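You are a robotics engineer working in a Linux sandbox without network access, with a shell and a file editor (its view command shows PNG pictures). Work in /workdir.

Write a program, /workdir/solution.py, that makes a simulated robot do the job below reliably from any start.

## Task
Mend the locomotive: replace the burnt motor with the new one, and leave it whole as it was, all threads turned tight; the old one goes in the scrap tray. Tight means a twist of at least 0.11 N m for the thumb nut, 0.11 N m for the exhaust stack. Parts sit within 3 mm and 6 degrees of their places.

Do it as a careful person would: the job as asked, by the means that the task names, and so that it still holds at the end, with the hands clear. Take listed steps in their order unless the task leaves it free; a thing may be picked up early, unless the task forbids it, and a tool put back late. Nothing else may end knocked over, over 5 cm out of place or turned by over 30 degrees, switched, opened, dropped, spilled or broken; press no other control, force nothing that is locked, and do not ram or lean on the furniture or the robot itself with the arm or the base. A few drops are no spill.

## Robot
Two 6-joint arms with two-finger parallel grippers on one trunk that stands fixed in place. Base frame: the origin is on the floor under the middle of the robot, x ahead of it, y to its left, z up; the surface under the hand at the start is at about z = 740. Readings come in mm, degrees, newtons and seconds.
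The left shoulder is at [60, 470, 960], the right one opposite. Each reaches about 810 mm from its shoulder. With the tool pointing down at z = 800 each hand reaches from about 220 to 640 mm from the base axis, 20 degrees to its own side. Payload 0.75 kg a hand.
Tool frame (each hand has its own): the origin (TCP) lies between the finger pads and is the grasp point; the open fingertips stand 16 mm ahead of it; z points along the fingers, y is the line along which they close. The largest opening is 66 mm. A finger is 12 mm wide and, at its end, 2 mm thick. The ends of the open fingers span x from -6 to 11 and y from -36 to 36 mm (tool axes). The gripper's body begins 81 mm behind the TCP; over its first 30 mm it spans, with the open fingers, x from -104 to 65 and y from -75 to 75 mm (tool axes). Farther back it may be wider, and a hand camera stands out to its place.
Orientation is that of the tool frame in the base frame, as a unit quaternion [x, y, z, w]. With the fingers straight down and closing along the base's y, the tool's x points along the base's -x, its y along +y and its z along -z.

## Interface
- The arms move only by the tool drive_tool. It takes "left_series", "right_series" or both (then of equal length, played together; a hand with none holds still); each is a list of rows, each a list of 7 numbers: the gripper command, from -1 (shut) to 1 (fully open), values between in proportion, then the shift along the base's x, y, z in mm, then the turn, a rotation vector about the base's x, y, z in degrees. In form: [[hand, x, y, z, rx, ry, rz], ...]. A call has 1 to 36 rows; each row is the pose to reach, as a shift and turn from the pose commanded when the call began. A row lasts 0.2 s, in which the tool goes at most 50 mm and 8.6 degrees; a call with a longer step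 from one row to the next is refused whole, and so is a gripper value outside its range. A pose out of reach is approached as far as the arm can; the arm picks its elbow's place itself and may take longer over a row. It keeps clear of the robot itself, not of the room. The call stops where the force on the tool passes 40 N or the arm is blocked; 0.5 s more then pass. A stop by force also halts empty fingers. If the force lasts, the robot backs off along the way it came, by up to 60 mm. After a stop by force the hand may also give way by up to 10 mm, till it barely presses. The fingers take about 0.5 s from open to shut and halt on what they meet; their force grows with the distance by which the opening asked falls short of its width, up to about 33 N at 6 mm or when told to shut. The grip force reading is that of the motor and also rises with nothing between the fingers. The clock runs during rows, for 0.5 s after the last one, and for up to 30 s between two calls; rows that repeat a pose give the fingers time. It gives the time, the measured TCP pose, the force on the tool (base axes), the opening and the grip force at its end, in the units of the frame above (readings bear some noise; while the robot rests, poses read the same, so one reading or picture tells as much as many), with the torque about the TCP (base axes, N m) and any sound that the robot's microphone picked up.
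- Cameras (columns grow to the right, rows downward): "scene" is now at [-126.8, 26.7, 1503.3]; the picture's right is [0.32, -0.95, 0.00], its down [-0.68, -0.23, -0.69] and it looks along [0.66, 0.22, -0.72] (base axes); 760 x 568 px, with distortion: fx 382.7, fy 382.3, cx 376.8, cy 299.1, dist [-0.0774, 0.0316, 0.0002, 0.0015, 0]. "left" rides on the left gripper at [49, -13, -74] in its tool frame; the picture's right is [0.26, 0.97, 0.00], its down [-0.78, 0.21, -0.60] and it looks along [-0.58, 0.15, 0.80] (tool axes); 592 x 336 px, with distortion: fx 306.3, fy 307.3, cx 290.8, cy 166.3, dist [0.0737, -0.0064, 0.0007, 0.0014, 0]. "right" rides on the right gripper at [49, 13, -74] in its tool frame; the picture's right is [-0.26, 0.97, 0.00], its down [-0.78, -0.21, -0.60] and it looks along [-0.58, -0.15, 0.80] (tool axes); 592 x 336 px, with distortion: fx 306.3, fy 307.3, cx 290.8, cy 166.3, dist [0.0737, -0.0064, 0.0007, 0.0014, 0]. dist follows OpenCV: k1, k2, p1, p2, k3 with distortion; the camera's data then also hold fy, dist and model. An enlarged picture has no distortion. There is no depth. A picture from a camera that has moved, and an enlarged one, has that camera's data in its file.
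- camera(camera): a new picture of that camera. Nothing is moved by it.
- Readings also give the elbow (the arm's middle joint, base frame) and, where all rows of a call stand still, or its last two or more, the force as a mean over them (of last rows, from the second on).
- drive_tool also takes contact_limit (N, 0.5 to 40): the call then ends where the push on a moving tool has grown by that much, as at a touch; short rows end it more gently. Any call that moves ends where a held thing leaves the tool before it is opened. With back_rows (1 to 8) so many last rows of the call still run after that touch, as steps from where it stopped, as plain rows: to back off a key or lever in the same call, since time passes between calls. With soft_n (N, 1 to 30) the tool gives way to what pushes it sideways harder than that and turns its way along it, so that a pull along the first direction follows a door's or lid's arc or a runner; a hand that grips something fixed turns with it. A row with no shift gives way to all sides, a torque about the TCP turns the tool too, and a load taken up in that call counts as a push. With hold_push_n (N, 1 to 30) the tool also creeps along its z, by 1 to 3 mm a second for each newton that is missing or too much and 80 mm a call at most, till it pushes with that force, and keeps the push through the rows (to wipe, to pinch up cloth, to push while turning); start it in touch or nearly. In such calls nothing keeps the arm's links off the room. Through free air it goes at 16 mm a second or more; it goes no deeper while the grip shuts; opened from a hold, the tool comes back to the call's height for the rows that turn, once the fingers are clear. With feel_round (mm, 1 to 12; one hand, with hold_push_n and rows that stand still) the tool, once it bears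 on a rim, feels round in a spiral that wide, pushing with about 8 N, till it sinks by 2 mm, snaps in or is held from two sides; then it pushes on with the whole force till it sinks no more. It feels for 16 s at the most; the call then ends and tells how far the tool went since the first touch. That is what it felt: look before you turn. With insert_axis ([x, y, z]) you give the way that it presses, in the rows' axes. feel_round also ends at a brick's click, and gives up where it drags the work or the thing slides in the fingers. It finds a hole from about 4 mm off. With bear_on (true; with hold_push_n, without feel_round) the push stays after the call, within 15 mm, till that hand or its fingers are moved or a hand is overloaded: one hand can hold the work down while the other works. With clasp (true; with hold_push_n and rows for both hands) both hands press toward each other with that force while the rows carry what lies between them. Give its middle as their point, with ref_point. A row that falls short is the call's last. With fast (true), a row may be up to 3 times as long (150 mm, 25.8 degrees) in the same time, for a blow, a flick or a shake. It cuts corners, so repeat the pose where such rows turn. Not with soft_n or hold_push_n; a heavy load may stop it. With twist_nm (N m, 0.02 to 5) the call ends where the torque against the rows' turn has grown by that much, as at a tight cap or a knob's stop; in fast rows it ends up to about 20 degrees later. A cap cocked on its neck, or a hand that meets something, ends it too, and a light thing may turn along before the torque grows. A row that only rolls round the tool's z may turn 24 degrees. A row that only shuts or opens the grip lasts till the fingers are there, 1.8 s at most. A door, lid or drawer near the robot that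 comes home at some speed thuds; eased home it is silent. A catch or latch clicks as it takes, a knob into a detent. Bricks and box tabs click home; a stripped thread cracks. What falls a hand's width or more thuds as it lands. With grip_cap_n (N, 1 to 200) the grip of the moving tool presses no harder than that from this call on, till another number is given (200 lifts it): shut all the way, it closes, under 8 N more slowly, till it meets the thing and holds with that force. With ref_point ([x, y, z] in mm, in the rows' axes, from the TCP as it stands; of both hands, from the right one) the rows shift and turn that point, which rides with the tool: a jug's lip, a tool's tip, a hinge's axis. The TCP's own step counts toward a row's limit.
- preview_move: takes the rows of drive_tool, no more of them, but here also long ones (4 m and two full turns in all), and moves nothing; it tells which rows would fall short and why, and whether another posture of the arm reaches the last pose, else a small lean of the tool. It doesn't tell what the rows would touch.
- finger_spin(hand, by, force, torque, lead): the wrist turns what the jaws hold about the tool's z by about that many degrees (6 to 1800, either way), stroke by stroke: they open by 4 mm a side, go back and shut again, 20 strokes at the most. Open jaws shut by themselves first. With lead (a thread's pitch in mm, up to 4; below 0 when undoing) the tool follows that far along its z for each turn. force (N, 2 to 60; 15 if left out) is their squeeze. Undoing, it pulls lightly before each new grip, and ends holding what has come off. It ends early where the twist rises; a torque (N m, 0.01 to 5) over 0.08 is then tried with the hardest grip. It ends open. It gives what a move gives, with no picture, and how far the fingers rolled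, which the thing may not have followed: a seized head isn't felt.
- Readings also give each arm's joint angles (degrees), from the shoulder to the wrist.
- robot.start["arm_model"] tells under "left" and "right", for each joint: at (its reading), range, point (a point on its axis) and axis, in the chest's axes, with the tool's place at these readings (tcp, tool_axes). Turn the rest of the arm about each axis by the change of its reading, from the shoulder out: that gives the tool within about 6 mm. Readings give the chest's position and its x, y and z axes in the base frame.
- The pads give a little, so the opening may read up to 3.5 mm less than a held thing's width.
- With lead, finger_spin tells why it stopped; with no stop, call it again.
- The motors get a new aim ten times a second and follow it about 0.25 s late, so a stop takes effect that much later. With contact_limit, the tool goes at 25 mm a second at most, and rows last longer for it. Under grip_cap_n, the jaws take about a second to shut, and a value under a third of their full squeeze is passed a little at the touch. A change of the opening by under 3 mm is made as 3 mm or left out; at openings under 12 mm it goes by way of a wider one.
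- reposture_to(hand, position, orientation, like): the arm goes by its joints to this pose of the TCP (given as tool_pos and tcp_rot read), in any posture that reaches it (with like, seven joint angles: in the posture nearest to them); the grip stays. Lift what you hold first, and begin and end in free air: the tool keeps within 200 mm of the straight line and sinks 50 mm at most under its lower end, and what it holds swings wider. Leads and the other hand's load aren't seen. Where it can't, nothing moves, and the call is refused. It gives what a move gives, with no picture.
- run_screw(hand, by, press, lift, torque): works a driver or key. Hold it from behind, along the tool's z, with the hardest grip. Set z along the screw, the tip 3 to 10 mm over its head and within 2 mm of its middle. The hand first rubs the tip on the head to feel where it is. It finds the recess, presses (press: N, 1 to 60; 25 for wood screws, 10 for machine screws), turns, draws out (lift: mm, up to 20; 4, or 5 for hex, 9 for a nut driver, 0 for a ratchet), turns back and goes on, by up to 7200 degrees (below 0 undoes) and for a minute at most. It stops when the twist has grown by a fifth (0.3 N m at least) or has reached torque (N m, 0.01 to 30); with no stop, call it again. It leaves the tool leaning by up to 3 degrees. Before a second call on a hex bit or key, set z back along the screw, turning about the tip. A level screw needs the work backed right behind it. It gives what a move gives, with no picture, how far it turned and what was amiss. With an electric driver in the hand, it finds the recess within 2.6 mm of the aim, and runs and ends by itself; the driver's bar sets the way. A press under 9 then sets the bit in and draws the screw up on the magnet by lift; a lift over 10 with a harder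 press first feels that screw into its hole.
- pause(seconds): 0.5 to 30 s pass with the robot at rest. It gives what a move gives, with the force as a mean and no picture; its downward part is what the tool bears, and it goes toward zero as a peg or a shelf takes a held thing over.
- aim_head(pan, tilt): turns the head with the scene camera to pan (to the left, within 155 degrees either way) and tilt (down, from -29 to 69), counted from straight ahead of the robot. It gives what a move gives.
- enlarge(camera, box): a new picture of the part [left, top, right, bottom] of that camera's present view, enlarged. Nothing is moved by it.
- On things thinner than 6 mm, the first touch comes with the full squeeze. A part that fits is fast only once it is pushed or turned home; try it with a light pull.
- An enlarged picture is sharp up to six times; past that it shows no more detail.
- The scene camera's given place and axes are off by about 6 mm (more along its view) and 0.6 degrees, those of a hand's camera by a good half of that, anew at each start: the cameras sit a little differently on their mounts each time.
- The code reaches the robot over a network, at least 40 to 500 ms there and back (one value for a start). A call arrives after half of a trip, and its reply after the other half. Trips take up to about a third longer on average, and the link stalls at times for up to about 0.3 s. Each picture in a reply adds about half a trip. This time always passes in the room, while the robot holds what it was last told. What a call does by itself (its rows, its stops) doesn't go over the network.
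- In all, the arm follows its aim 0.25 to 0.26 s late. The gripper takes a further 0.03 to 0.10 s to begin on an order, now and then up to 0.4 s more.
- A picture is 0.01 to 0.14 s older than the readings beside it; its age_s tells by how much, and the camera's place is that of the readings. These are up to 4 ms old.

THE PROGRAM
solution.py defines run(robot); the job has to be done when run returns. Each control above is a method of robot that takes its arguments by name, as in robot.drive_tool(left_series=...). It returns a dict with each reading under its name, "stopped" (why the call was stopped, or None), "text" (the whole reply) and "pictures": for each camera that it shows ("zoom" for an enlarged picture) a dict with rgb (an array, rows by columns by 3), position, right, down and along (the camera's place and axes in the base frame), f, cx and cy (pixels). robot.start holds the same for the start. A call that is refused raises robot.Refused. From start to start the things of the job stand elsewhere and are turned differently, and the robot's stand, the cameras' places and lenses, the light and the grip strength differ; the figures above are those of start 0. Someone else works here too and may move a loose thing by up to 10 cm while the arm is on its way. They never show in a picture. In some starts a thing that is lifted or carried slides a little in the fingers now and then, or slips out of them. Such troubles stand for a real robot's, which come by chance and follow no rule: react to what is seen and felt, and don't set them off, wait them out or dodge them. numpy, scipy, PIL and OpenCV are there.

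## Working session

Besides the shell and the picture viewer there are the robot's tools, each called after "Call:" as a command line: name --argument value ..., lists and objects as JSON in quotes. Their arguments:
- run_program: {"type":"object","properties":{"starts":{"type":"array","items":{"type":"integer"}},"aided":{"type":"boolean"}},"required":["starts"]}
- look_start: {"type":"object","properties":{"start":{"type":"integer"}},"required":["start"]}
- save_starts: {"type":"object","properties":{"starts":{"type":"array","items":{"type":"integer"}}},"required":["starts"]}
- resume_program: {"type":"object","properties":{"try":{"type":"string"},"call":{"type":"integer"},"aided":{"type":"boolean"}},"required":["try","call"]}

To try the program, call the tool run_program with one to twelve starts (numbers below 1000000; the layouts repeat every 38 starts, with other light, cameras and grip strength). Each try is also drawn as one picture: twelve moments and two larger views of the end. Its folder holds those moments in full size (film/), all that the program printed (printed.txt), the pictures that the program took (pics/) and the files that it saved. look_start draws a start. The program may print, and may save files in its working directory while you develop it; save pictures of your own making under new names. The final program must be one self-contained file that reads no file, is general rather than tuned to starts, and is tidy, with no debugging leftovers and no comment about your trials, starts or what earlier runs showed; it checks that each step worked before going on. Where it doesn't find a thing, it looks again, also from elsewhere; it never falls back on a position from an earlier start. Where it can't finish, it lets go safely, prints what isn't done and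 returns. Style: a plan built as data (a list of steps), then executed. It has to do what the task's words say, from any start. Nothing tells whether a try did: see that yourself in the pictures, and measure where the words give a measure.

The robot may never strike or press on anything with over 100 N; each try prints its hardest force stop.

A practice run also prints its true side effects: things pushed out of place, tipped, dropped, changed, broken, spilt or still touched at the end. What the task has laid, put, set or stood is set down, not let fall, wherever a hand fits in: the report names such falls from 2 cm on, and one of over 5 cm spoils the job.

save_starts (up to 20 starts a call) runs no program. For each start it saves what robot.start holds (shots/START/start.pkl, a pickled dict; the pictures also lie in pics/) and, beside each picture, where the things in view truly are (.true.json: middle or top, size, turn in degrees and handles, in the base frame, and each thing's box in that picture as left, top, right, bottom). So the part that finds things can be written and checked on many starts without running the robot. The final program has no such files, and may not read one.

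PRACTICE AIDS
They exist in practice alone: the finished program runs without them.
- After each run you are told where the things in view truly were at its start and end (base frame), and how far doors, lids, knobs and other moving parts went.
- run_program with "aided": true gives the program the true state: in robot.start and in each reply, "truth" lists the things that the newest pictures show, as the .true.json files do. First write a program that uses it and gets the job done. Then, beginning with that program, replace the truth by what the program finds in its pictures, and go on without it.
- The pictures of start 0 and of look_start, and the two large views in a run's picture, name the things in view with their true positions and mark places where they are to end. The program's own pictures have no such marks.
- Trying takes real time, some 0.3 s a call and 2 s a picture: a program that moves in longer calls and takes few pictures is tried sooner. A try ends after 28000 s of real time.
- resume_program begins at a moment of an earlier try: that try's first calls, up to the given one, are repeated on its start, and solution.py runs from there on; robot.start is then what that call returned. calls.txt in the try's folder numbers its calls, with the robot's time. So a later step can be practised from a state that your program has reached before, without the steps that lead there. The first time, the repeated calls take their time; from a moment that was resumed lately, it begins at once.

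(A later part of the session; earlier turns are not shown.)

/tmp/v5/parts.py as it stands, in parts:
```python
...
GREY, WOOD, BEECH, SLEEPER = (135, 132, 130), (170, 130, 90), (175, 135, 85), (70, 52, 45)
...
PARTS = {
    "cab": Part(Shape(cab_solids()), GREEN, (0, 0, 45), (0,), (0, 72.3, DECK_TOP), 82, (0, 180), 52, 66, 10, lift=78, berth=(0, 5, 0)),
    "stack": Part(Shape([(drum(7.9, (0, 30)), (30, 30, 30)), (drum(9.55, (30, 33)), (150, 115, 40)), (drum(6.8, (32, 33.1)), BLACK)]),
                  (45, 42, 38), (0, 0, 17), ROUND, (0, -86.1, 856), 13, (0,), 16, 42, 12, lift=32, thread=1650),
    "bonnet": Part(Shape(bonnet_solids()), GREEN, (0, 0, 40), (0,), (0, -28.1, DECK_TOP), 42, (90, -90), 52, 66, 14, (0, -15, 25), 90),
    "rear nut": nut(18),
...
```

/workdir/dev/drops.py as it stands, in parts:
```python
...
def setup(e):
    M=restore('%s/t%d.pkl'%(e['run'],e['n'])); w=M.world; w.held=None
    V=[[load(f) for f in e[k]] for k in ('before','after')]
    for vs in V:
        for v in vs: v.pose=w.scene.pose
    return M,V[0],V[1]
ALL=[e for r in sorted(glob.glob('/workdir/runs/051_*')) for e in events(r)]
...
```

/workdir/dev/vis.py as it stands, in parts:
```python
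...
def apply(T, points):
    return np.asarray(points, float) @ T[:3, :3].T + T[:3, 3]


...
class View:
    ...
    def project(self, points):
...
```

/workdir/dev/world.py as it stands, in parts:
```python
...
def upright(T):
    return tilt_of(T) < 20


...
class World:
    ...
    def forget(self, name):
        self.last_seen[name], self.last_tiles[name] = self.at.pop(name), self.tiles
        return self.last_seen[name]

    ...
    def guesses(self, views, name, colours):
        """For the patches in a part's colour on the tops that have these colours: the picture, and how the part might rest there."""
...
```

```bash
cd /workdir && cat dev/arm.py dev/harness.py dev/sol_harness.py dev/off.py dev/t_search.py dev/drops.py
```

```text
from vis import *


# ---------------------------------------------------------------- arms

JOINTS = [0, 1, 3, 4, 5, 6]
CREEP = np.array([0.04, 0.04, 0.12, 0.4, 0.45, 0.04])      # share of its play that a joint makes up in one call
ERROR_SPREAD = np.array([0.7, 0.7, 0.7, 2.0, 1.6, 3.5, 8.0, 8.0, 4.0])
OPEN_GAP = 66.0
MISHAPS = ("force on the tool", "left the tool", "blocked")
PAD = np.array([3.5, 0.0, 10.0])                            # the point of the tool between the middles of the pads


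class Trouble(Exception):
    """A step did not go as it should."""


def downward(yaw=0.0, lean=(0, 0, 0)):
    """The tool pointing down, turned by yaw about the vertical and then leant by a rotation vector."""
    return rot(lean) @ rot((0, 0, yaw)) @ np.diag([-1.0, 1.0, -1.0])


def raised(T, height):
    return pose((0, 0, height)) @ T


class Chain:
    """The joints of one arm, from the robot's own model."""

    def __init__(self, start, name):
        model = start["arm_model"][name]
        chest = pose(start["chest position"], np.array(start["chest axes"]).T)
        self.zero = np.array(model["at"])[JOINTS]
        self.limits = np.array(model["range"])[JOINTS].T
        self.points = apply(chest, np.array(model["point"])[JOINTS])
        axes = np.array(model["axis"])[JOINTS] @ chest[:3, :3].T
        self.axes = axes / np.linalg.norm(axes, axis=1, keepdims=True)
        self.tool = chest @ pose(model["tcp"], Rotation.from_matrix(np.array(model["tool_axes"]).T).as_matrix())
        self.wrist = apply(inv(self.tool), self.points[4])
        self.length = np.linalg.norm(self.points[2] - self.points[1]) + np.linalg.norm(self.points[4] - self.points[2])

    def forward(self, q):
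        """The tool's pose, and its shift and turn for one degree of each joint."""
        T, axes, points = np.eye(4), [], []
        for axis, point, angle in zip(self.axes, self.points, q - self.zero):
            axes.append(T[:3, :3] @ axis)
            points.append(apply(T, point))
            T = T @ twist(np.r_[0, 0, 0, axis * angle], point)
        T = T @ self.tool
        axes = np.array(axes)
        return T, np.vstack([np.radians(np.cross(axes, T[:3, 3] - points)).T, axes.T])

    def stretch(self, T):
        """How far the wrist is from the shoulder with the tool at T."""
        return np.linalg.norm(apply(T, self.wrist) - self.points[1])

    def within_reach(self, T):
        """T, drawn toward the shoulder as far as the arm's length asks."""
        arm = apply(T, self.wrist) - self.points[1]
        return pose(arm * min(0, (self.length - 1.5) / np.linalg.norm(arm) - 1)) @ T

    def inverse(self, T, q):
        """The joint angles near q for this pose."""
        if self.stretch(T) < self.length - 0.2:
            for _ in range(40):
                now, J = self.forward(q)
                step = np.linalg.solve(J.T @ J + 1e-3 * np.eye(6), J.T @ offset(now, T))
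                q = q + step * min(1, 12 / (np.abs(step).max() + 1e-9))
                q[2] = max(q[2], 14.0)
                if np.abs(step).max() < 2e-3:
                    return q
        raise Trouble("a pose is out of reach")


class Hand:
    """One arm. Its poses are true poses in the work frame; what its camera sees of the work keeps them true."""

    def __init__(self, robot, name):
        self.robot, self.name = robot, name
        self.side = 1 if name == "left" else -1
        self.chain = Chain(robot.start, name)
        self.frame = np.eye(4)              # the work frame in the base frame
        axes = np.array([[0.2555, 0.9668, 0.0005], [-0.7757, 0.205, -0.5968], [-0.577, 0.1524, 0.8024]])
        axes *= np.outer((self.side, 1, 1), (1, self.side, 1))
        self.stated_mount = self.mount = pose((49, -13 * self.side, -74.2), Rotation.from_matrix(axes.T).as_matrix())
        self.error = np.zeros(9)            # joint offsets, then a shift
        self.doubt = np.diag(ERROR_SPREAD ** 2)
        self.slack = np.zeros(6)            # where each command lies within its joint's play
        self.grip = 1.0
        self.stopped = self.last_view = None
        self.q = np.array(robot.start[name + "_joint angles"])[JOINTS]
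        self.aim = self.read(robot.start)   # the commanded orientation

    def read(self, reply):
        """Take in the readings; returns the tool's orientation as read."""
        reading = pose(reply[self.name + "_tool_pos"], Rotation.from_quat(reply[self.name + "_tcp_rot"]).as_matrix())
        q = np.array(reply[self.name + "_joint angles"])[JOINTS]
        T, J = self.chain.forward(q)
        weighted = J.T * [4, 4, 4, 1, 1, 1]
        q = q + np.linalg.solve(weighted @ J + np.eye(6), weighted @ offset(T, reading))
        travel = min(np.linalg.norm((q - self.q)[:5]) + 0.2 * abs(q[5] - self.q[5]), 40)
        self.doubt = self.doubt + np.diag(np.r_[[0.001] * 6, [0.03] * 3] * travel)
        self.q = self.last_read = q
        self.gap = reply[self.name + "_finger_gap"]
        self.torque = -reading[:3, 2] @ reply[self.name + "_moment"]          # against a roll that tightens
        return reading[:3, :3]

    def view(self):
        """A picture of the hand's camera."""
        view = self.last_view = View(self.robot.camera(camera=self.name)["pictures"][self.name])
        self.q = self.chain.inverse(view.pose @ inv(self.stated_mount), self.q)
        view.pose = self.pose @ self.mount
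        return view

    def pose_at(self, q):
        return inv(self.frame) @ pose(self.error[6:]) @ self.chain.forward(q + self.error[:6])[0]

    @property
    def pose(self):
        return self.pose_at(self.q)

    @property
    def holds(self):
        return self.grip == -1 and self.gap > 8

    @property
    def rolled(self):
        """How far the last joint has turned the tool about its z."""
        return -self.side * self.q[5]

    @property
    def shoulder(self):
        return apply(inv(self.frame), self.chain.points[1] + self.error[6:])

    def stretch(self, T):
        return np.linalg.norm(apply(T, self.chain.wrist) - self.shoulder)

    def joints_for(self, T):
        """The joint readings for a pose, drawn in to the arm's reach."""
        T = self.chain.within_reach(pose(-self.error[6:]) @ self.frame @ T)
        q = self.chain.inverse(T, self.q + self.error[:6])
        if math.cos(math.radians(q[3])) < 0:        # the wrist has come out turned over
            q = self.chain.inverse(T, q * (1, 1, 1, 1, -1, 1) + (0, 0, 0, 180, 0, 180))
        q = (q - self.error[:6] + 180) % 360 - 180
        if (q < self.chain.limits[0] + 2).any() or (q > self.chain.limits[1] - 2).any():
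            raise Trouble("a pose is past a joint's limit")
        return q

    def sensitivity(self):
        """How the tool's shift and turn depend on the errors."""
        return np.kron(np.eye(2), self.frame[:3, :3].T) @ np.c_[self.chain.forward(self.q + self.error[:6])[1], np.eye(6)[:, :3]]

    def pose_doubt(self):
        """The covariance of the tool's shift and turn."""
        H = self.sensitivity()
        return H @ self.doubt @ H.T

    def learn(self, T, info):
        """Take in that the tool is seen at T; info weighs the shift and turn about the TCP."""
        noise = np.linalg.inv(info + 1e-4 * np.eye(6)) + np.diag([0.1] * 3 + [0.05] * 3) ** 2
        H = self.sensitivity()
        gain = self.doubt @ H.T @ np.linalg.inv(H @ self.doubt @ H.T + noise)
        goal = twist(H @ gain @ offset(self.pose, T), self.pose[:3, 3]) @ self.pose
        for aim in (T, goal):
            self.error += gain @ offset(self.pose, aim)
        self.doubt = self.doubt - gain @ H @ self.doubt

    def friction(self, q):
        """For each joint: its command less its reading without friction, and how far friction holds it back (degrees)."""
        reach = 0.306 * math.sin(math.radians(q[1] + 11.2)) + 0.3 * math.sin(math.radians(q[1] + q[2]))
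        return np.array([0, -0.15 - 2.05 * reach, -0.55, 0, 0, 0]), np.array([0.29, 0.2 + 1.2 * reach, 0.52, 0.18, 0.22, 0.32])

    def command(self):
        """The joint angles that are commanded now, and the part of them that the model of friction does not explain."""
        q = self.q + self.friction(self.q)[0] + self.slack
        T, J = self.chain.forward(q)
        rest = np.r_[0, 0, 0, np.linalg.solve(J[3:, 3:], rotvec(self.aim @ T[:3, :3].T))]
        return q + rest, rest

    def restate(self):
        """Command the present pose outright: the arm stops pushing, and its command is known exactly."""
        T = self.chain.forward(self.q + self.friction(self.q)[0])[0]
        try:
            self.read(self.robot.reposture_to(hand=self.name, position=T[:3, 3].tolist(), like=np.insert(self.q, 2, 0).tolist(),
                                              orientation=Rotation.from_matrix(T[:3, :3]).as_quat().tolist()))
            self.aim, self.slack = T[:3, :3], np.zeros(6)
        except self.robot.Refused as refusal:
            print(f"The {self.name} arm keeps its command: {refusal}")

    def drive(self, rows, slack, **options):
        """Run the rows, and note where the commands now lie in their play; slack is where they would if no joint had moved."""
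        before = self.last_read
        reply = self.robot.drive_tool(**{self.name + "_series": [[self.grip, *map(float, row)] for row in rows]}, **options)
        orientation = self.read(reply)
        self.aim = rot(rows[-1][3:]) @ self.aim
        went = self.q - before
        sag, play = self.friction(self.q)
        edge = play * (1 - CREEP)
        sliding = (np.abs(went) > CREEP * play + 0.1) & (went * (slack - went) > -0.1 * np.abs(went))
        self.slack = np.where(sliding, np.sign(went) * edge, np.clip(slack - went, -edge, edge))
        why = reply["stopped"] or ""
        if "now the measured" in why:
            self.aim, self.slack = orientation, np.clip(-sag, -edge, edge)
            self.restate()
        if any(mishap in why for mishap in MISHAPS):
            raise Trouble(why)
        if self.grip == -1 and not self.holds:
            raise Trouble("the fingers hold nothing")
        return reply

    def follow(self, path, **options):
        """Drive along joint readings; returns how many of them one call took. A joint that is to move gets its play on top."""
        at, slack, run, rows, count = self.q, self.slack, np.zeros(6), [], 0
        command, rest = self.command()
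        origin = last = self.chain.forward(command)[0]
        for q in path:
            sag, play = self.friction(q)
            lead = np.where(np.abs(q - at) > 0.1, np.sign(q - at) * play * (1 - CREEP), np.clip(slack + q - at, -play, play))
            T = self.chain.forward(q + sag + lead + rest)[0]
            step = offset(last, T)
            parts = math.ceil(max(np.linalg.norm(step[:3]) / 49, np.linalg.norm(step[3:]) / (25.6 if options.get("fast") else 8.55), 1e-9))
            if len(rows) + parts > 36:
                break
            rows += [offset(origin, twist(step * (k + 1) / parts, last[:3, 3]) @ last) for k in range(parts)]
            run = np.where(run * (q - at) > 0, run, 0) + q - at         # how far each joint has gone since it turned round
            at, slack, last, count = q, lead, T, count + 1
        self.stopped = self.drive(rows, at - self.q + slack, **options)["stopped"]
        if not self.stopped:
            short = at - self.q
            self.slack = np.where((run - short) * np.sign(run) > 0.3, slack, 0.5 * (slack + np.clip(slack + short, -play, play)))
        return count

    def line(self, q, T, step=35.0, turn=7.0):
        """Joint readings along the straight way from q to T; the last joint turns the way round that its range allows."""
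        goal = self.joints_for(T)
        start, end = (self.chain.forward(np.r_[joints[:5], 0])[0] for joints in (q, goal))
        way, first, roll = offset(start, end), q[5], goal[5] - q[5]
        swing = np.linalg.norm(way[3:] + (0, 0, self.side * roll))
        count = math.ceil(max(np.linalg.norm(way[:3]) / step, swing / turn, abs(roll) / 12, 1e-9))
        q, path = np.r_[q[:5], 0], []
        for share in np.arange(1, count + 1) / count:
            q = self.chain.inverse(self.chain.within_reach(twist(way * share, start[:3, 3]) @ start), q)
            path.append(np.r_[q[:5], q[5] + first + share * roll])
        return path

    def move(self, T, step=35.0):
        """Go straight to T, by at most `step` in each row."""
        path = self.line(self.q, T, step)
        while path:
            path = path[self.follow(path):]

    def steer(self, goal, point, depth=0.4):
        """One short shift that takes a point of the tool to the goal in spite of friction; depth weighs a miss in height.

        The arm takes turns only in coarse steps, so fine work is done with shifts alone.
        """
        T, J = self.chain.forward(self.q)
        lever = J[:3] + np.radians(np.cross(J[3:].T, T[:3, :3] @ point)).T
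        changes = np.linalg.inv(J)[:, :3]
        way = self.frame[:3, :3] @ (goal - apply(self.pose, point))
        play = self.friction(self.q)[1]
        grid = np.stack(np.meshgrid(*[np.linspace(-1, 1, 11)] * 3), -1).reshape(-1, 3) * (0.5, 1, 1) @ (changes @ np.linalg.inv(changes[:3])).T
        best, bend = changes @ way, 0
        for span in (1.8, 1.0, 0.3, 0.08, 0.02):
            slack = self.slack + best + grid * span
            went = slack - (1 - CREEP) * np.clip(slack, -play, play)
            miss = went @ lever.T + bend - way
            miss[:, 2] *= depth + 0.03 * np.abs(miss[:, 2])
            taken_up = slack - went - self.slack
            k = np.argmin((miss ** 2).sum(1) + (taken_up[:, :3] ** 2) @ (0.15, 0.15, 0.3))
            best = best + grid[k] * span
            bend = apply(self.chain.forward(self.q + went[k])[0], point) - apply(T, point) - lever @ went[k]
        command = self.command()[0]
        shift = offset(self.chain.forward(command)[0], self.chain.forward(command + best)[0]) * (1, 1, 1, 0, 0, 0)
        count = min(36, math.ceil(np.linalg.norm(shift) / 4 + 1e-9))
        self.drive([shift * (k + 1) / count for k in range(count)], self.slack + best)

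    def ease(self, goal, point, within=0.4, depth=0.25, tries=6):
        """Steer till a point of the tool is that near the goal."""
        for tried in range(tries):
            miss = apply(self.pose, point) - goal
            if np.linalg.norm(miss * (1, 1, depth)) < within:
                return
            if np.linalg.norm(miss * (1, 1, 0.3)) > (6 if tried else 12):
                raise Trouble("the hand is held off its aim")
            self.steer(goal, point, depth)

    def plumb(self, goal, point, step=5.0):
        """Take a point of the tool straight up or down to the goal, or till it is held up."""
        height = apply(self.pose, point)[2] - goal[2]
        for done, rest in enumerate(np.linspace(height, 0, math.ceil(abs(height) / step) + 1)[1:]):
            self.steer(goal + (0, 0, rest), point, 0.6)
            if done and apply(self.pose, point)[2] > goal[2] + rest + 4:
                return

    def press(self, force):
        """Sink till the tool bears down with this force."""
        return self.drive([np.zeros(6)] * 6, self.slack, hold_push_n=force, insert_axis=[0, 0, -1])

    def lower_till_touch(self):
        rows = [[self.grip, 0, 0, -5.0 * k, 0, 0, 0] for k in range(1, 37)]
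        self.read(self.robot.drive_tool(**{self.name + "_series": rows}, contact_limit=10))

    def roll(self, centre, angle, step, **options):
        """Turn the tool about the line from the wrist to the centre, which leaves the big joints at rest."""
        T = self.pose
        axis = centre - apply(T, self.chain.wrist)
        turns = np.linspace(0, angle, math.ceil(abs(angle) / step) + 1)[1:, None] * axis / np.linalg.norm(axis)
        path = [np.r_[self.q[:3], self.joints_for(twist(np.r_[0, 0, 0, turn], centre) @ T)[3:]] for turn in turns]
        self.follow(path, fast=True, **options)

    def set_gap(self, gap):
        self.grip = float(np.clip(2 * gap / OPEN_GAP - 1, -1, 1))
        self.drive([np.zeros(6)], self.slack)
"""dev harness: logging, overlays, checkpoints"""
import sys, time, pickle, os, traceback, inspect
sys.path.insert(0,'/workdir/dev')
import numpy as np, cv2
cv2.setNumThreads(1)
import world as W, job as J, arm as A
from job import *
from dbg import draw
np.set_printoptions(precision=1,suppress=True,linewidth=200)
OUT=open('out.txt','w'); T0=time.time(); DRV=[]
def say(*a): print(*a,file=OUT,flush=True)
NAMES={'locomotive cab':'cab','engine bonnet':'bonnet','exhaust stack':'stack','locomotive chassis':'chassis','scrap tray':'tray','locomotive project board':'board'}
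DROP={'hazard':0,'left':0}; RNG=np.random.default_rng(abs(hash(os.getcwd()[-12:]))%2**31)
def inject(s,kw):
    "practice only: let a carried part fall"
    held=M.world.held
    if not held or not DROP['left'] or not any(f.name=='travel' for f in traceback.extract_stack(limit=9)): return None
    key=held[0].name+'_series'; rows=[list(r) for r in kw[key]]; hit=np.flatnonzero(RNG.random(len(rows))<DROP['hazard'])
    if not len(hit): return None
    k=hit[0]; DROP['left']-=1; g=min(1,2*(PARTS[held[1]].width+10)/66-1); rows=(rows+[rows[-1]]*3)[:min(36,k+3)]
    for r in rows[k:]: r[0]=g
    s.r.drive_tool(**{key:rows}); r=dict(s.r.drive_tool(**{key:[[-1,0,0,0,0,0,0]]})); s.n+=1
    say('   DROP',held[1],'near',(held[0].pose@pose(rotation=np.eye(3))@held[2])[:3,3]+rows[k][1:4],'gap',r[held[0].name+'_finger_gap'])
    r['stopped']='injected: the held thing left the tool; the commanded pose is now the measured one'; return r
class Counter:
    def __init__(s,robot): s.r=robot; s.n=0; s.start=robot.start; s.Refused=robot.Refused; s.last=robot.start; s.truth={}; s.C=None; s.note(robot.start)
    def note(s,r):
        s.fresh=[]
        for t in r.get('truth') or []:
            if 'centre' in t:
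                k=NAMES.get(t['name'],t['name']); s.truth[k]=t; s.fresh.append(k)
                if k=='chassis' and s.C is None: s.C=np.array(t['centre'])*(1,1,0)
    def __getattr__(s,name):
        def f(**kw):
            r=(name=='drive_tool' and inject(s,kw)) or getattr(s.r,name)(**kw); s.n+=1; s.note(r)
            if 'left_tool_pos' in r: s.last=r
            if r.get('stopped'): say('   STOP',s.n,name,r['stopped'][:260])
            snd=[l for l in r.get('text','').split('\n') if 'sound' in l.lower() or 'heard' in l.lower()]
            if snd: say('   SOUND',s.n,snd)
            return r
        return f
    def tell(s,*keys):
        return '; '.join('%s %s y%d t%d'%(k,np.array(t['centre'])-s.C,t['yaw'],t['tilt']) for k,t in s.truth.items() if any(x in k for x in keys) and s.C is not None)
VERBOSE=False; R=None; SAVE=0.42; CNT=[0]
_match=W.match
def match(view,things,names,pivot,sigma,**o):
    F=_match(view,things,names,pivot,sigma,**o)
    st=[sys._getframe(k).f_code.co_name for k in (1,2,3)]
    if 'search' in st[:2]: return F
    tag='loco' if 'chassis' in names else str(sorted(names)[0])
    if st[0]=='follow_loco' and F.score>.45 and np.abs(F.x).max()<.5: return F
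    if st[0]!='confirm' or st[1]=='check_fitted' or F.score<.42 or np.abs(F.x[:2]).max()>4:
        say('   %d %s/%s %s x'%(R.n,st[1],st[0],tag),F.x,'s%.2f n%d'%(F.score,F.count))
    if SAVE and F.score<SAVE and (st[0]!='confirm' or st[1]=='check_fitted' or F.score<.5):
        B=[(sh,F.motion@T if k in names else T) for k,(sh,T) in things.items()]
        im=draw(view,B,[i for i,k in enumerate(things) if k in names],k=1,text='%d %s %.2f'%(R.n,tag,F.score)); CNT[0]+=1
        os.makedirs('ov',exist_ok=True); cv2.imwrite('ov/%04d_%d_%s.jpg'%(R.n,CNT[0]%10,tag.replace(' ','')),im[...,::-1])
    return F
W.match=match
def wrap(cls,name,post):
    f=getattr(cls,name)
    def g(s,*a,**k):
        n0=R.n; r=f(s,*a,**k); post(s,r,n0,*a,**k); return r
    g.__name__=name; setattr(cls,name,g)
def tilt(T): return np.degrees(np.arcsin(T[:2,2]))
wrap(Hand,'ease',lambda h,r,n0,goal,point,*a,**k: (R.n>n0+2 or sys._getframe(2).f_code.co_name=='seat') and say('   %d ease x%d miss'%(R.n,R.n-n0),apply(h.pose,point)-goal))
wrap(Hand,'plumb',lambda h,r,n0,goal,point,*a,**k: sys._getframe(2).f_code.co_name in ('seat','comes_off') and say('   %d plumb x%d miss'%(R.n,R.n-n0),apply(h.pose,point)-goal))
wrap(Hand,'set_gap',lambda h,r,n0,gap: gap==0 and say('   %d shut gap %.1f pad'%(R.n,h.gap),apply(h.pose,PAD),'tilt',tilt(h.pose)))
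wrap(Hand,'roll',lambda h,r,n0,*a,**k: h.grip<-.9 and say('   %d rolled to %.0f gap %.1f pad'%(R.n,h.q[5],h.gap),apply(h.pose,PAD),'tilt',tilt(h.pose),'M %.2f'%h.torque))
def _pressed(h,r,n0,*a,**k):
    held=M.world.held
    say('   %d press'%R.n,a,k,'foot',(h.pose@held[2])[:3,3] if held else apply(h.pose,PAD),'F',r[h.name+'_contact_force'],'|',' / '.join(l for l in r['text'].split('\n') if not l.startswith(("left joints","right joints",'left_','right_','chest','head','truth','time')))[:300])
wrap(Hand,'press',_pressed)
wrap(Planner,'next_move',lambda p,r,n0,name,*a,**k: say('   plan',r.name,'PREPARES' if r.prepares else '','care',p.care,r.hand.name,'pitch %.0f'%np.degrees(np.arccos(-r.grasp[2,2])),'J6',[round(r.hand.joints_for(T@r.grasp)[5]) for T in (r.start,r.end)],'stretch',[round(r.hand.stretch(T@r.grasp)) for T in (r.start,r.end)],'from',r.start[:3,3],'t%d'%tilt_of(r.start),'to',r.end[:3,3],'t%d'%tilt_of(r.end),'lean',tilt(r.start@r.grasp),tilt(r.end@r.grasp)))
wrap(Mender,'recover',lambda m,r,n0,name: name in PARTS and say('   %d recovered'%R.n,name,name in m.world.at and apply(m.world.at[name],PARTS[name].shape.corners.mean(0)),name in m.world.at and 't%d'%tilt_of(m.world.at[name]),'fitted' if name in m.world.fitted else '','| true',R.tell(name.split()[-1] if 'motor' not in name else name)))
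wrap(World,'search',lambda w,r,n0,views,name: say('   %d search'%R.n,name,r and (w.at[name]@(*PARTS[name].shape.corners.mean(0),1))[:3],r and 't%d'%tilt_of(w.at[name]),'| true',R.tell(name.split()[-1] if 'motor' not in name else name)))
wrap(Planner,'screwing',lambda p,r,n0,name: sys._getframe(2).f_code.co_name!='onto_stud' and say('   screwing',name,r[0].name,'lean %.1f'%np.degrees(np.arccos(min(1,-r[1][2,2]))),'stretch %.0f'%r[0].stretch(pose(PARTS[name].place)@r[1])))
wrap(Planner,'viewpoint',lambda p,r,n0,h,T,t: say('   viewpoint',(r-T)[:2,3]))
GOAL=[None]; _steer=Hand.steer
def steer(h,goal,point,*a):
    GOAL[0]=(np.array(goal),np.array(point)); _steer(h,goal,point,*a); GOAL[0]=None
Hand.steer=steer
_drive=Hand.drive
def drive(h,rows,slack,**o):
    q0,s0=h.q.copy(),h.slack.copy()
    try: return _drive(h,rows,slack,**o)
    finally: DRV.append(dict(n=R.n,hand=h.name,q0=q0,s0=s0,q1=h.q.copy(),rows=np.array(rows),slack=np.array(slack),opt=o,by=sys._getframe(2).f_code.co_name,held=M.world.held[1] if M.world.held else None,grip=h.grip,s1=h.slack.copy(),F=R.last[h.name+'_contact_force'],M=R.last[h.name+'_moment'],T=h.pose,gap=h.gap,rest=h.command()[1],t=R.last['time'],goal=GOAL[0]))
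Hand.drive=drive
A.print=J.print=lambda *a: (say('!!',R.n,*a),say(''.join(traceback.format_exc(limit=-4).splitlines(True)[1:-1:3])),save('t%d'%R.n))
def _over(w,r,n0): h,name,g=w.held; say('   %d hangs at'%R.n,offset(pose(PARTS[name].place),h.pose@g))
wrap(World,'sight_over_place',_over)
wrap(World,'height_over_place',lambda w,r,n0,*a: say('   %d over place %.1f'%(R.n,r)))
def save(tag):
    w=M.world
    d=dict(n=R.n,C=R.C,hands=[{k:v for k,v in h.__dict__.items() if k!='robot'} for h in M.hands],world={k:v for k,v in w.__dict__.items() if k not in('robot','hands','held')},held=w.held and (w.held[0].name,)+w.held[1:],
           extra={k:v for k,v in M.__dict__.items() if k not in ('hands','world','planner')})
    pickle.dump(d,open(tag+'.pkl','wb')); say('== saved',tag,'call',R.n,'t',R.last['time'],'real %.0f'%(time.time()-T0)); pickle.dump(DRV,open('drv.pkl','wb'))
def begin(robot,state=None):
    global R,M
    R=Counter(robot)
    if state:
        d=pickle.load(open(state,'rb'))
        if 'arm_model' not in R.start: R.start={**pickle.load(open('/workdir/shots/11/start.pkl','rb')),**R.start}
    M=Mender(R)
    if state:
        R.n=d['n']; R.C=d['C']
        for h,s in zip(M.hands,d['hands']): h.__dict__.update({'last_read':s['q'],**s})
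        M.world.__dict__.update(d['world']); M.__dict__.update(d['extra'])
        if d['held']: M.world.held=([h for h in M.hands if h.name==d['held'][0]][0],)+tuple(d['held'][1:])
    return R,M
HAZARD=lambda k: 0
def steps(first,last):
    for k in range(first,last):
        action,name=J.PLAN[k]; say('STEP',k,action.__name__,name)
        DROP['left']=1; DROP['hazard']=HAZARD(k)
        M.perform(action,name)
        say('   at',M.world.at[name][:3,3] if name in M.world.at else None,'| true',R.tell(name.split()[-1] if 'motor' not in name else name)); save('s%d'%k)
PROFILE='none'
def guarded(f):
    def run(robot):
        import cProfile; P=cProfile.Profile() if os.getcwd().endswith(PROFILE) else None
        try: P.runcall(f,robot) if P else f(robot)
        except Exception: say(traceback.format_exc(limit=-5)); save('fail')
        say('cpu %.0f'%time.process_time())
        if P: P.dump_stats('prof.out')
    return run
def breakaway(name):
    "undo a little, logging the torque; then tighten again"
    hand,grasp=M.planner.screwing(name); M.grip_thread(hand,name,grasp,STROKE-20); out=[]; r0=hand.rolled
    for a in [3]*8+[6]*6+[15]*8:
        M.stroke(hand,name,-a); out.append('%.0f:%.2f'%(r0-hand.rolled,-hand.torque))
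    say('   BREAKAWAY',name,' '.join(out)); M.withdraw(hand,name); M.rest(); M.perform(Mender.screw_on,name)
import sys; sys.path.insert(0,'/workdir/dev')
from harness import *
@guarded
def run(robot):
    J.ATTEMPTS=3
    R,M=begin(robot); steps(0,15)
"""offline: load a checkpoint without a robot"""
import pickle, sys, time
from job import *
from dbg import draw
from mont import mont
np.set_printoptions(precision=2,suppress=True,linewidth=200)
class Fake:
    Refused=ValueError
    def __init__(s,n=11): s.start=pickle.load(open('/workdir/shots/%d/start.pkl'%n,'rb'))
def restore(f):
    d=pickle.load(open(f,'rb')); M=Mender(Fake())
    for h,s in zip(M.hands,d['hands']): h.__dict__.update(s)
    M.world.__dict__.update(d['world'])
    if d['held']: M.world.held=([h for h in M.hands if h.name==d['held'][0]][0],)+tuple(d['held'][1:])
    return M
def overlay(view,things,names,F,k=2):
    B=[(sh,F.motion@T if n in names else T) for n,(sh,T) in things.items()]
    return draw(view,B,[i for i,n in enumerate(things) if n in names],k=k,text='%.2f'%F.score)
from drops import *
import world as W
LOG=[]; _c=World.confirm
def confirm(w,view,name,T,spread=6.0):
    s,T2=_c(w,view,name,T,spread)
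    if spread==8: LOG.append((s,T2,name))
    return s,T2
World.confirm=confirm
for k in (map(int,sys.argv[1:]) if sys.argv[1:] else range(len(ALL))):
    e=ALL[k]; M,B,A=setup(e); w=M.world; name=e['name']; w.tiles=B
    if name in w.at: w.forget(name)
    w.last_tiles[name]=B; w.tiles=A; w.refuted=[]; LOG.clear(); t=time.time(); ok=w.search(A,name); c=lambda T: np.round(apply(T,PARTS[name].bounds.mean(0))).astype(int)
    top={}
    for s,T,_ in sorted(LOG,key=lambda l:-l[0]): top.setdefault((round(tilt_of(T)/10),*np.round(c(T)/30)),(s,T))
    print(k,name,'n%d %.0fs'%(len(LOG),time.time()-t),'->',ok and '%s t%d'%(c(w.at[name]),tilt_of(w.at[name])),'| true',e['true'].split('[')[1],'|',' '.join('%.2f%st%d'%(s,c(T),tilt_of(T)) for s,T in list(top.values())[:3]),flush=True)
"""offline: the tiles before and after each injected drop"""
from off import *
import glob, re, os
from dbg import load
def events(run):
    calls=[l.split() for l in open(run+'/calls.txt')]; calls=[(int(c[0]),c[3]) for c in calls if len(c)>3]
    pics=sorted((f for f in glob.glob(run+'/pics/*.png') if '/000_' not in f),key=lambda f:int(os.path.basename(f).split('_')[0]))
    shots=[(n,k) for n,k in calls if k in('camera','enlarge')]; file=dict(zip([n for n,k in shots],pics)); Z={n for n,k in shots if k=='enlarge'}
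    trip=[n for n in sorted(Z) if n-1 in Z and n-2 in Z and n+1 not in Z]
    L=open(run+'/out.txt').read().split('\n'); out=[]
    for i,l in enumerate(L):
        m=re.match(r'!! (\d+) Trouble with the ([a-z ]+): (injected|the [a-z ]+ is not where|stopped in row \d \(\w+ hand\): the held)',l)
        if m and (m[3]=='injected' or '050' in run):
            n=int(m[1]); a=[t for t in trip if t<n]; b=[t for t in trip if t>n]
            tr=next((x.split('| true')[1] for x in L[i:] if ('search '+m[2] in x or 'recovered '+m[2] in x) and '| true' in x),'')
            if b: out.append(dict(run=run,n=n,name=m[2],before=[file[a[-1]-k] for k in (2,1,0)],after=[file[b[0]-k] for k in (2,1,0)],true=tr))
    return out
def setup(e):
    M=restore('%s/t%d.pkl'%(e['run'],e['n'])); w=M.world; w.held=None
    V=[[load(f) for f in e[k]] for k in ('before','after')]
    for vs in V:
        for v in vs: v.pose=w.scene.pose
    return M,V[0],V[1]
ALL=[e for r in sorted(glob.glob('/workdir/runs/051_*')) for e in events(r)]
if __name__=='__main__':
    for k,e in enumerate(ALL): print(k,e['run'][-7:],e['n'],e['name'],e['true'])
```

```bash
cd /workdir/dev && export OMP_NUM_THREADS=1 && python drops.py | head -70
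```

```text
0 _start1 52 cab  cab [  0.  68. 846.] y-90 t0
1 _start1 218 stack  stack [ -6. -67. 865.] y26 t86
2 _start1 366 bonnet  bonnet [-141.  -31.  783.] y-90 t0
3 _start1 493 rear nut  thumb nut [-103.    0.  758.] y-61 t0
4 _start1 629 front nut  thumb nut [ -8. -41. 842.] y-128 t35
5 _start1 692 burnt motor  burnt motor [ -81. -121.  764.] y-38 t90
6 start12 51 cab  cab [-69. 265. 804.] y62 t177
7 start12 300 stack  stack [-23. -88. 872.] y51 t0
8 start12 492 rear nut  thumb nut [-34.  14. 800.] y134 t0
9 start12 644 front nut  thumb nut [-13. -84. 803.] y72 t90
10 start12 671 ballast  ballast weight [-106.  -57.  757.] y-97 t0
11 start12 702 burnt motor  burnt motor [ 24. -38. 806.] y-135 t90
12 start16 347 rear nut  thumb nut [  4.  87. 809.] y160 t0
13 start16 487 front nut  thumb nut [-11. -41. 840.] y169 t0
14 start16 539 ballast  ballast weight [ 71.  55. 767.] y-95 t90
15 start16 695 burnt motor  burnt motor [ -8. -62. 806.] y-92 t90
16 start16 799 new motor  new motor [-14. 146. 764.] y-91 t90
17 start17 53 cab  cab [  0.  68. 846.] y-90 t0
18 start17 234 stack  stack [  35. -169.  761.] y-48 t86
19 start17 388 rear nut  thumb nut [-95.  90. 758.] y68 t0
20 start17 520 front nut  thumb nut [-94. -14. 758.] y-34 t180
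21 start17 553 ballast  ballast weight [-134.  116.  757.] y-90 t0
22 start17 584 burnt motor  burnt motor [  1. -14. 801.] y-93 t0
23 start17 676 new motor  new motor [-106.    5.  774.] y115 t180
24 start19 52 cab  cab [-41. 156. 804.] y-90 t0
25 start19 199 stack  stack [ -54. -120.  761.] y81 t86
26 start19 251 bonnet  bonnet [-133.  439.  773.] y105 t91
27 start19 500 rear nut  thumb nut [-36. 133. 761.] y-131 t90
28 start19 640 front nut  thumb nut [-48. 166. 862.] y135 t3
29 start19 668 ballast  ballast weight [  1. -15. 829.] y-90 t0
30 _start2 54 cab  cab [  0.  67. 846.] y-90 t0
31 _start2 214 stack  stack [-116.  -88.  761.] y88 t86
32 _start2 310 bonnet  bonnet [-147.  -28.  790.] y-89 t19
33 _start2 523 rear nut  thumb nut [ -1. -47. 840.] y-90 t0
34 _start2 645 front nut  thumb nut [-12. -87. 804.] y119 t90
35 _start2 746 ballast  ballast weight [-85. -37. 757.] y-78 t0
36 _start2 787 burnt motor  burnt motor [  4.  -5. 810.] y-103 t25
37 _start3 53 cab  cab [ -1.  67. 846.] y-90 t0
38 _start3 221 stack  stack [-56. -86. 768.] y27 t0
39 _start3 387 rear nut  thumb nut [  0. -46. 840.] y-90 t0
40 _start3 518 front nut  thumb nut [ -23. -193.  761.] y-148 t90
41 _start3 550 ballast  ballast weight [-94. -96. 757.] y-77 t180
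42 _start3 580 burnt motor  burnt motor [  38. -224.  772.] y-31 t114
43 _start4 52 cab  cab [-65. 178. 804.] y-90 t0
44 _start4 189 stack  stack [-98. -90. 768.] y-2 t0
45 _start4 353 rear nut  thumb nut [  0. -47. 840.] y-90 t0
46 _start4 494 front nut  thumb nut [-101.  -25.  758.] y77 t0
47 _start4 540 ballast  ballast weight [ -3. -15. 843.] y-85 t16
48 _start5 187 stack  stack [ -96. -189.  761.] y137 t86
49 _start5 237 bonnet  bonnet [  0. -28. 825.] y-90 t0
50 _start5 389 rear nut  thumb nut [ -1. -46. 840.] y-90 t0
51 _start5 572 front nut  thumb nut [ -43. -176.  758.] y112 t180
52 _start5 599 ballast  ballast weight [ -17. -195.  757.] y-99 t0
53 _start5 629 burnt motor  burnt motor [ 167. -155.  752.] y179 t90
54 _start8 53 cab  cab [  24. -165.  792.] y-68 t89
55 _start8 217 bonnet  bonnet [ -76. -263.  783.] y-87 t0
56 _start8 397 rear nut  thumb nut [  0. -47. 840.] y-90 t0
57 _start8 584 ballast  ballast weight [-112.  167.  757.] y-89 t0
58 _start8 1225 rear nut  thumb nut [  0. -46. 840.] y116 t0
```

```bash
cd /workdir/dev && export OMP_NUM_THREADS=1 && (timeout 500 python t_search.py 24 43 2 55 52 35 > /tmp/a.txt &  timeout 500 python t_search.py 11 27 56 45 3 23 51 58 > /tmp/b.txt; wait; cat /tmp/a.txt /tmp/b.txt); cat dbg.py
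```

```text
24 cab n146 60s -> False | true -41. 156. 804.] y-90 t0 | 0.14[-70 158 793]t89 0.14[ 33  44 793]t88 0.13[-103  140  793]t89
43 cab n182 58s -> False | true -65. 178. 804.] y-90 t0 | 0.21[-117  211  793]t89 0.20[ 31  23 793]t89 0.16[-115  206  804]t0
2 bonnet n49 11s -> [-140  -48  783] t0 | true -141.  -31.  783.] y-90 t0 | 0.45[-140  -62  783]t0 0.32[-140   13  783]t0 0.17[-140   19  783]t0
55 bonnet n25 7s -> [ -73 -308  783] t0 | true  -76. -263.  783.] y-87 t0 | 0.36[ -73 -308  783]t0 0.34[ -74 -217  783]t0 0.13[-12 -41 825]t0
52 ballast n49 8s -> False | true  -17. -195.  757.] y-99 t0 | 0.60[ -17 -195  757]t0 0.33[ -15 -182  757]t0 0.17[-14 -26 829]t0
35 ballast n49 8s -> False | true -85. -37. 757.] y-78 t0 | 0.30[-86 -37 757]t0 0.24[ 22 -14 829]t0 0.13[-72 -21 757]t0
11 burnt motor n15 3s -> [ 62 -40 764] t89 | true  24. -38. 806.] y-135 t90 | 0.70[ 62 -40 764]t89 0.33[ 73 -51 764]t89 0.25[ 49 -50 774]t0
27 rear nut n54 5s -> [ 33 -47 802] t42 | true -36. 133. 761.] y-131 t90 | 0.77[ 33 -47 802]t42 0.55[  4 -47 840]t179 0.46[ 31 -50 804]t90
56 rear nut n75 8s -> [ 34 -13 802] t41 | true   0. -47. 840.] y-90 t0 | 0.67[ 34 -13 802]t41 0.63[  1  -6 840]t0 0.63[  1  -6 842]t42
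45 rear nut n221 13s -> False | true   0. -47. 840.] y-90 t0 | 0.77[ -3 -12 840]t0 0.73[ -3 -13 842]t41 0.70[ -3 -14 844]t90
3 rear nut n1 2s -> False | true -103.    0.  758.] y-61 t0 | 0.09[-15  18 840]t0
23 new motor n1 3s -> False | true -106.    5.  774.] y115 t180 | 0.15[ -1 -14 801]t0
51 front nut n26 3s -> [ -44 -176  758] t0 | true  -43. -176.  758.] y112 t180 | 0.63[ -44 -176  760]t42 0.59[ -44 -176  758]t0 0.59[ -45 -176  760]t42
58 rear nut n26 4s -> [-119  114  758] t0 | true   0. -46. 840.] y116 t0 | 0.59[-119  114  760]t42 0.59[-119  114  758]t0 0.51[-117  114  758]t179
import json, pickle, cv2, numpy as np
from PIL import Image
from vis import *
from mont import mont
np.set_printoptions(precision=2,suppress=True,linewidth=200)
def load(f):
    d=json.load(open(f.replace('.png','.json'))); d['rgb']=np.asarray(Image.open(f).convert('RGB')); return View(d)
def draw(view,bodies,wanted,k=2,gamma=0.7,text=''):
    im=cv2.resize((255*(view.rgb/255.)**gamma).astype('uint8'),None,fx=k,fy=k,interpolation=cv2.INTER_CUBIC)
    P,n,s,_=outline(view,bodies,wanted,3)
    if len(P):
        u=view.project(P); g,q=search_edges(view,u,n,s,2)
        for a,gg,qq in zip(u,g,q):
            c=(0,255,255) if qq>0.3 and abs(gg)<0.8 else (255,0,255)
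            cv2.circle(im,tuple(np.round(((a+.5)*k-.5)*8).astype(int)),6,c,-1,cv2.LINE_AA,3)
    cv2.putText(im,text,(40,22),0,0.7,(255,255,0),2)
    return im
def calls(run):
    """(picture file, last readings) in order"""
    import glob
    d=pickle.load(open(run+'/log.pkl','rb'))
    files=sorted(f for f in glob.glob(run+'/pics/*.png') if '/000_' not in f)
    out=[]; last=d['start']
    for name,kw,r,cmd,pics in d['log']:
        if 'left_tool_pos' in r: last=r
        if pics: out.append((kw['camera'],last,r))
    files=files[-len(out):] if out else []
    return [(f,)+o for f,o in zip(files,out)]
def shots(n):
    import glob
    S=pickle.load(open(glob.glob('/workdir/runs/%03d_*/shots.pkl'%n)[0],'rb'))
    for s in S: s['view']=View(s['pic']); s['view'].pose=s['pose']
    return S
def ortho(v,z,xr,yr,k=6,g=.7):
    xs=np.arange(xr[1],xr[0],-1/k); ys=np.arange(yr[1],yr[0],-1/k)
    P=np.stack([*np.meshgrid(xs,ys,indexing='ij'),np.full((len(xs),len(ys)),z)],-1)
    u=v.project(P).astype(np.float32); im=cv2.remap((255*(v.rgb/255.)**g).astype('uint8'),u[...,0],u[...,1],cv2.INTER_CUBIC)
    for y in range(int(yr[0])//10*10+10,int(yr[1]),10):
        c=int((yr[1]-y)*k); im[::4,c]=(0,255,255); cv2.putText(im,str(y),(c+2,im.shape[0]-5),0,.4,(255,255,0),1)
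    for x in range(int(xr[0])//10*10+10,int(xr[1]),10):
        r=int((xr[1]-x)*k); im[r,::4]=(0,255,255); cv2.putText(im,str(x),(2,r-2),0,.4,(255,255,0),1)
    return im
```

```bash
cd /workdir/dev && export OMP_NUM_THREADS=1 && cat > /tmp/d1.py <<'E'
import sys; sys.path.insert(0,'/workdir/dev')
from drops import *
import world as W
ims=[]
for k in map(int,sys.argv[1:]):
    e=ALL[k]; M,B,A=setup(e); w=M.world; name=e['name']; w.tiles=B
    if name in w.at: w.forget(name)
    w.last_tiles[name]=B; w.tiles=A; w.refuted=[]
    print(k,name,e['true'],'last',w.last_seen[name][:3,3], np.degrees(np.arctan2(w.last_seen[name][1,0],w.last_seen[name][0,0])))
    for view,poses in w.guesses(A,name,[GREY]):
        print('  ',len(poses),[np.round(T[:3,3]) for T in poses if upright(T)][:2])
        im=view.rgb.copy()
        for T in poses[:1]:
            u=view.project(apply(T,PARTS[name].mark)); cv2.circle(im,tuple(u.astype(int)),5,(255,0,255),2)
        ims.append(im)
for i,im in enumerate(ims): cv2.imwrite('/tmp/g%d.png'%i,im[...,::-1])
print(len(ims))
E
python /tmp/d1.py 24 43 2 55 52
```

```text
24 cab  cab [-41. 156. 804.] y-90 t0 last [  0.   72.3 794. ] 0.0
   36 [array([-87., 144., 752.]), array([-87., 144., 752.])]
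   36 [array([-87., 144., 752.]), array([-87., 144., 752.])]
43 cab  cab [-65. 178. 804.] y-90 t0 last [  0.   72.3 794. ] 0.0
   36 [array([-111.,  206.,  752.]), array([-111.,  206.,  752.])]
   36 [array([-114.,  169.,  752.]), array([-114.,  169.,  752.])]
   36 [array([-114.,  168.,  752.]), array([-114.,  168.,  752.])]
2 bonnet  bonnet [-141.  -31.  783.] y-90 t0 last [  0.  -28.1 794. ] 0.0
   12 [array([-158.,  -64.,  752.]), array([-158.,  -64.,  752.])]
   12 [array([-158.,  -64.,  752.]), array([-158.,  -64.,  752.])]
   12 [array([-155.,   19.,  752.]), array([-155.,   19.,  752.])]
   12 [array([-154.,   20.,  752.]), array([-154.,   20.,  752.])]
55 bonnet  bonnet [ -76. -263.  783.] y-87 t0 last [  0.  -28.1 794. ] 0.0
   12 [array([ -61., -313.,  752.]), array([ -61., -313.,  752.])]
   12 [array([ -75., -201.,  752.]), array([ -75., -201.,  752.])]
52 ballast  ballast weight [ -17. -195.  757.] y-99 t0 last [  0. -14. 824.] 0.0
   12 [array([  -5., -176.,  752.]), array([  -5., -176.,  752.])]
   12 [array([ -20., -169.,  752.]), array([ -20., -169.,  752.])]
   12 [array([ -16., -184.,  752.]), array([ -16., -184.,  752.])]
   12 [array([ -21., -175.,  752.]), array([ -21., -175.,  752.])]
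15
```

```bash
cd /workdir/runs && grep -H "^!!" 04[0-9]_*/out.txt 050_*/out.txt | cut -c1-190 | head -70
```

```text
042_start0/out.txt:!! 784 Trouble with the stack: the hand is held off its aim.
042_start0/out.txt:!! 792 Trouble with the stack: the board is not where it was.
042_start0/out.txt:!! 795 Trouble with the stack: the board is not where it was.
042_start1/out.txt:!! 425 Trouble with the burnt motor: a pose is past a joint's limit.
042_start1/out.txt:!! 427 Trouble with the burnt motor: a pose is past a joint's limit.
042_start1/out.txt:!! 429 Trouble with the burnt motor: a pose is past a joint's limit.
042_start2/out.txt:!! 458 Trouble with the front nut: no hand can move the front nut.
042_start2/out.txt:!! 461 Trouble with the front nut: no hand can move the front nut.
042_start2/out.txt:!! 464 Trouble with the front nut: no hand can move the front nut.
042_start3/out.txt:!! 824 Trouble with the stack: the hand is held off its aim.
042_start4/out.txt:!! 434 Trouble with the new motor: the left camera does not find the locomotive.
042_start4/out.txt:!! 435 Trouble with the new motor: there is no room for the new motor.
042_start4/out.txt:!! 436 Trouble with the new motor: there is no room for the new motor.
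042_start6/out.txt:!! 491 Trouble with the front nut: the front nut is not where it was.
042_start6/out.txt:!! 573 Trouble with the front nut: stopped in row 13 (right hand): the arm was blocked (hand on something outside); the commanded pose is now the measured one.
042_start6/out.txt:!! 715 Trouble with the rear nut: the hand is held off its aim.
043_start1/out.txt:!! 560 Trouble with the burnt motor: a pose is past a joint's limit.
043_start1/out.txt:!! 773 Trouble with the front nut: the fingers hold nothing.
043_start1/out.txt:!! 817 Trouble with the front nut: the board is not where it was.
043_start1/out.txt:!! 820 Trouble with the front nut: the board is not where it was.
043_start12/out.txt:!! 865 Trouble with the rear nut: the fingers hold nothing.
043_start12/out.txt:!! 873 Trouble with the rear nut: no hand can move the rear nut.
043_start12/out.txt:!! 876 Trouble with the rear nut: no hand can move the rear nut.
043_start13/out.txt:!! 896 Trouble with the rear nut: the fingers hold nothing.
043_start13/out.txt:!! 904 Trouble with the rear nut: no hand can move the rear nut.
043_start13/out.txt:!! 907 Trouble with the rear nut: no hand can move the rear nut.
043_start2/out.txt:!! 643 Trouble with the new motor: the new motor does not go home.
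043_start2/out.txt:!! 749 Trouble with the new motor: the new motor does not go home.
043_start4/out.txt:!! 1212 Trouble with the cab: the cab is not where it was.
043_start4/out.txt:!! 1258 Trouble with the cab: stopped in row 4 (left hand): the force on the tool passed its limit at 42 N (the readings are from after the stop); the commanded pose is no
043_start5/out.txt:!! 850 Trouble with the front nut: the fingers hold nothing.
043_start5/out.txt:!! 861 Trouble with the front nut: the front nut is not where it was.
043_start5/out.txt:!! 1371 Trouble with the front nut: the front nut does not screw home.
043_start8/out.txt:!! 632 Trouble with the new motor: the new motor does not go home.
043_start8/out.txt:!! 1243 Trouble with the cab: the cab is not where it was.
043_start9/out.txt:!! 622 Trouble with the ballast: the ballast is not where it was.
050_start1/out.txt:!! 494 Trouble with the front nut: stopped in row 8 (left hand): the held thing left the tool; the commanded pose is now the measured one.
050_start16/out.txt:!! 203 Trouble with the bonnet: no hand can move the bonnet.
050_start16/out.txt:!! 207 Trouble with the bonnet: no hand can move the bonnet.
050_start16/out.txt:!! 622 Trouble with the new motor: the new motor is not where it was.
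050_start16/out.txt:!! 635 Trouble with the new motor: no hand can move the new motor.
050_start16/out.txt:!! 638 Trouble with the new motor: no hand can move the new motor.
050_start16/out.txt:!! 641 Trouble with the new motor: no hand can move the new motor.
050_start17/out.txt:!! 586 Trouble with the new motor: the new motor is not where it was.
050_start17/out.txt:!! 597 Trouble with the new motor: the new motor is not where it was.
050_start17/out.txt:!! 608 Trouble with the new motor: the new motor is not where it was.
050_start17/out.txt:!! 619 Trouble with the new motor: the new motor is not where it was.
050_start5/out.txt:!! 614 Trouble with the ballast: the ballast is not where it was.
050_start6/out.txt:!! 1224 Trouble with the stack: the hand is held off its aim.
050_start7/out.txt:!! 826 Trouble with the rear nut: the rear nut is not where it was.
050_start8/out.txt:!! 604 Trouble with the ballast: stopped in row 3 (right hand): the held thing left the tool; the commanded pose is now the measured one.
```

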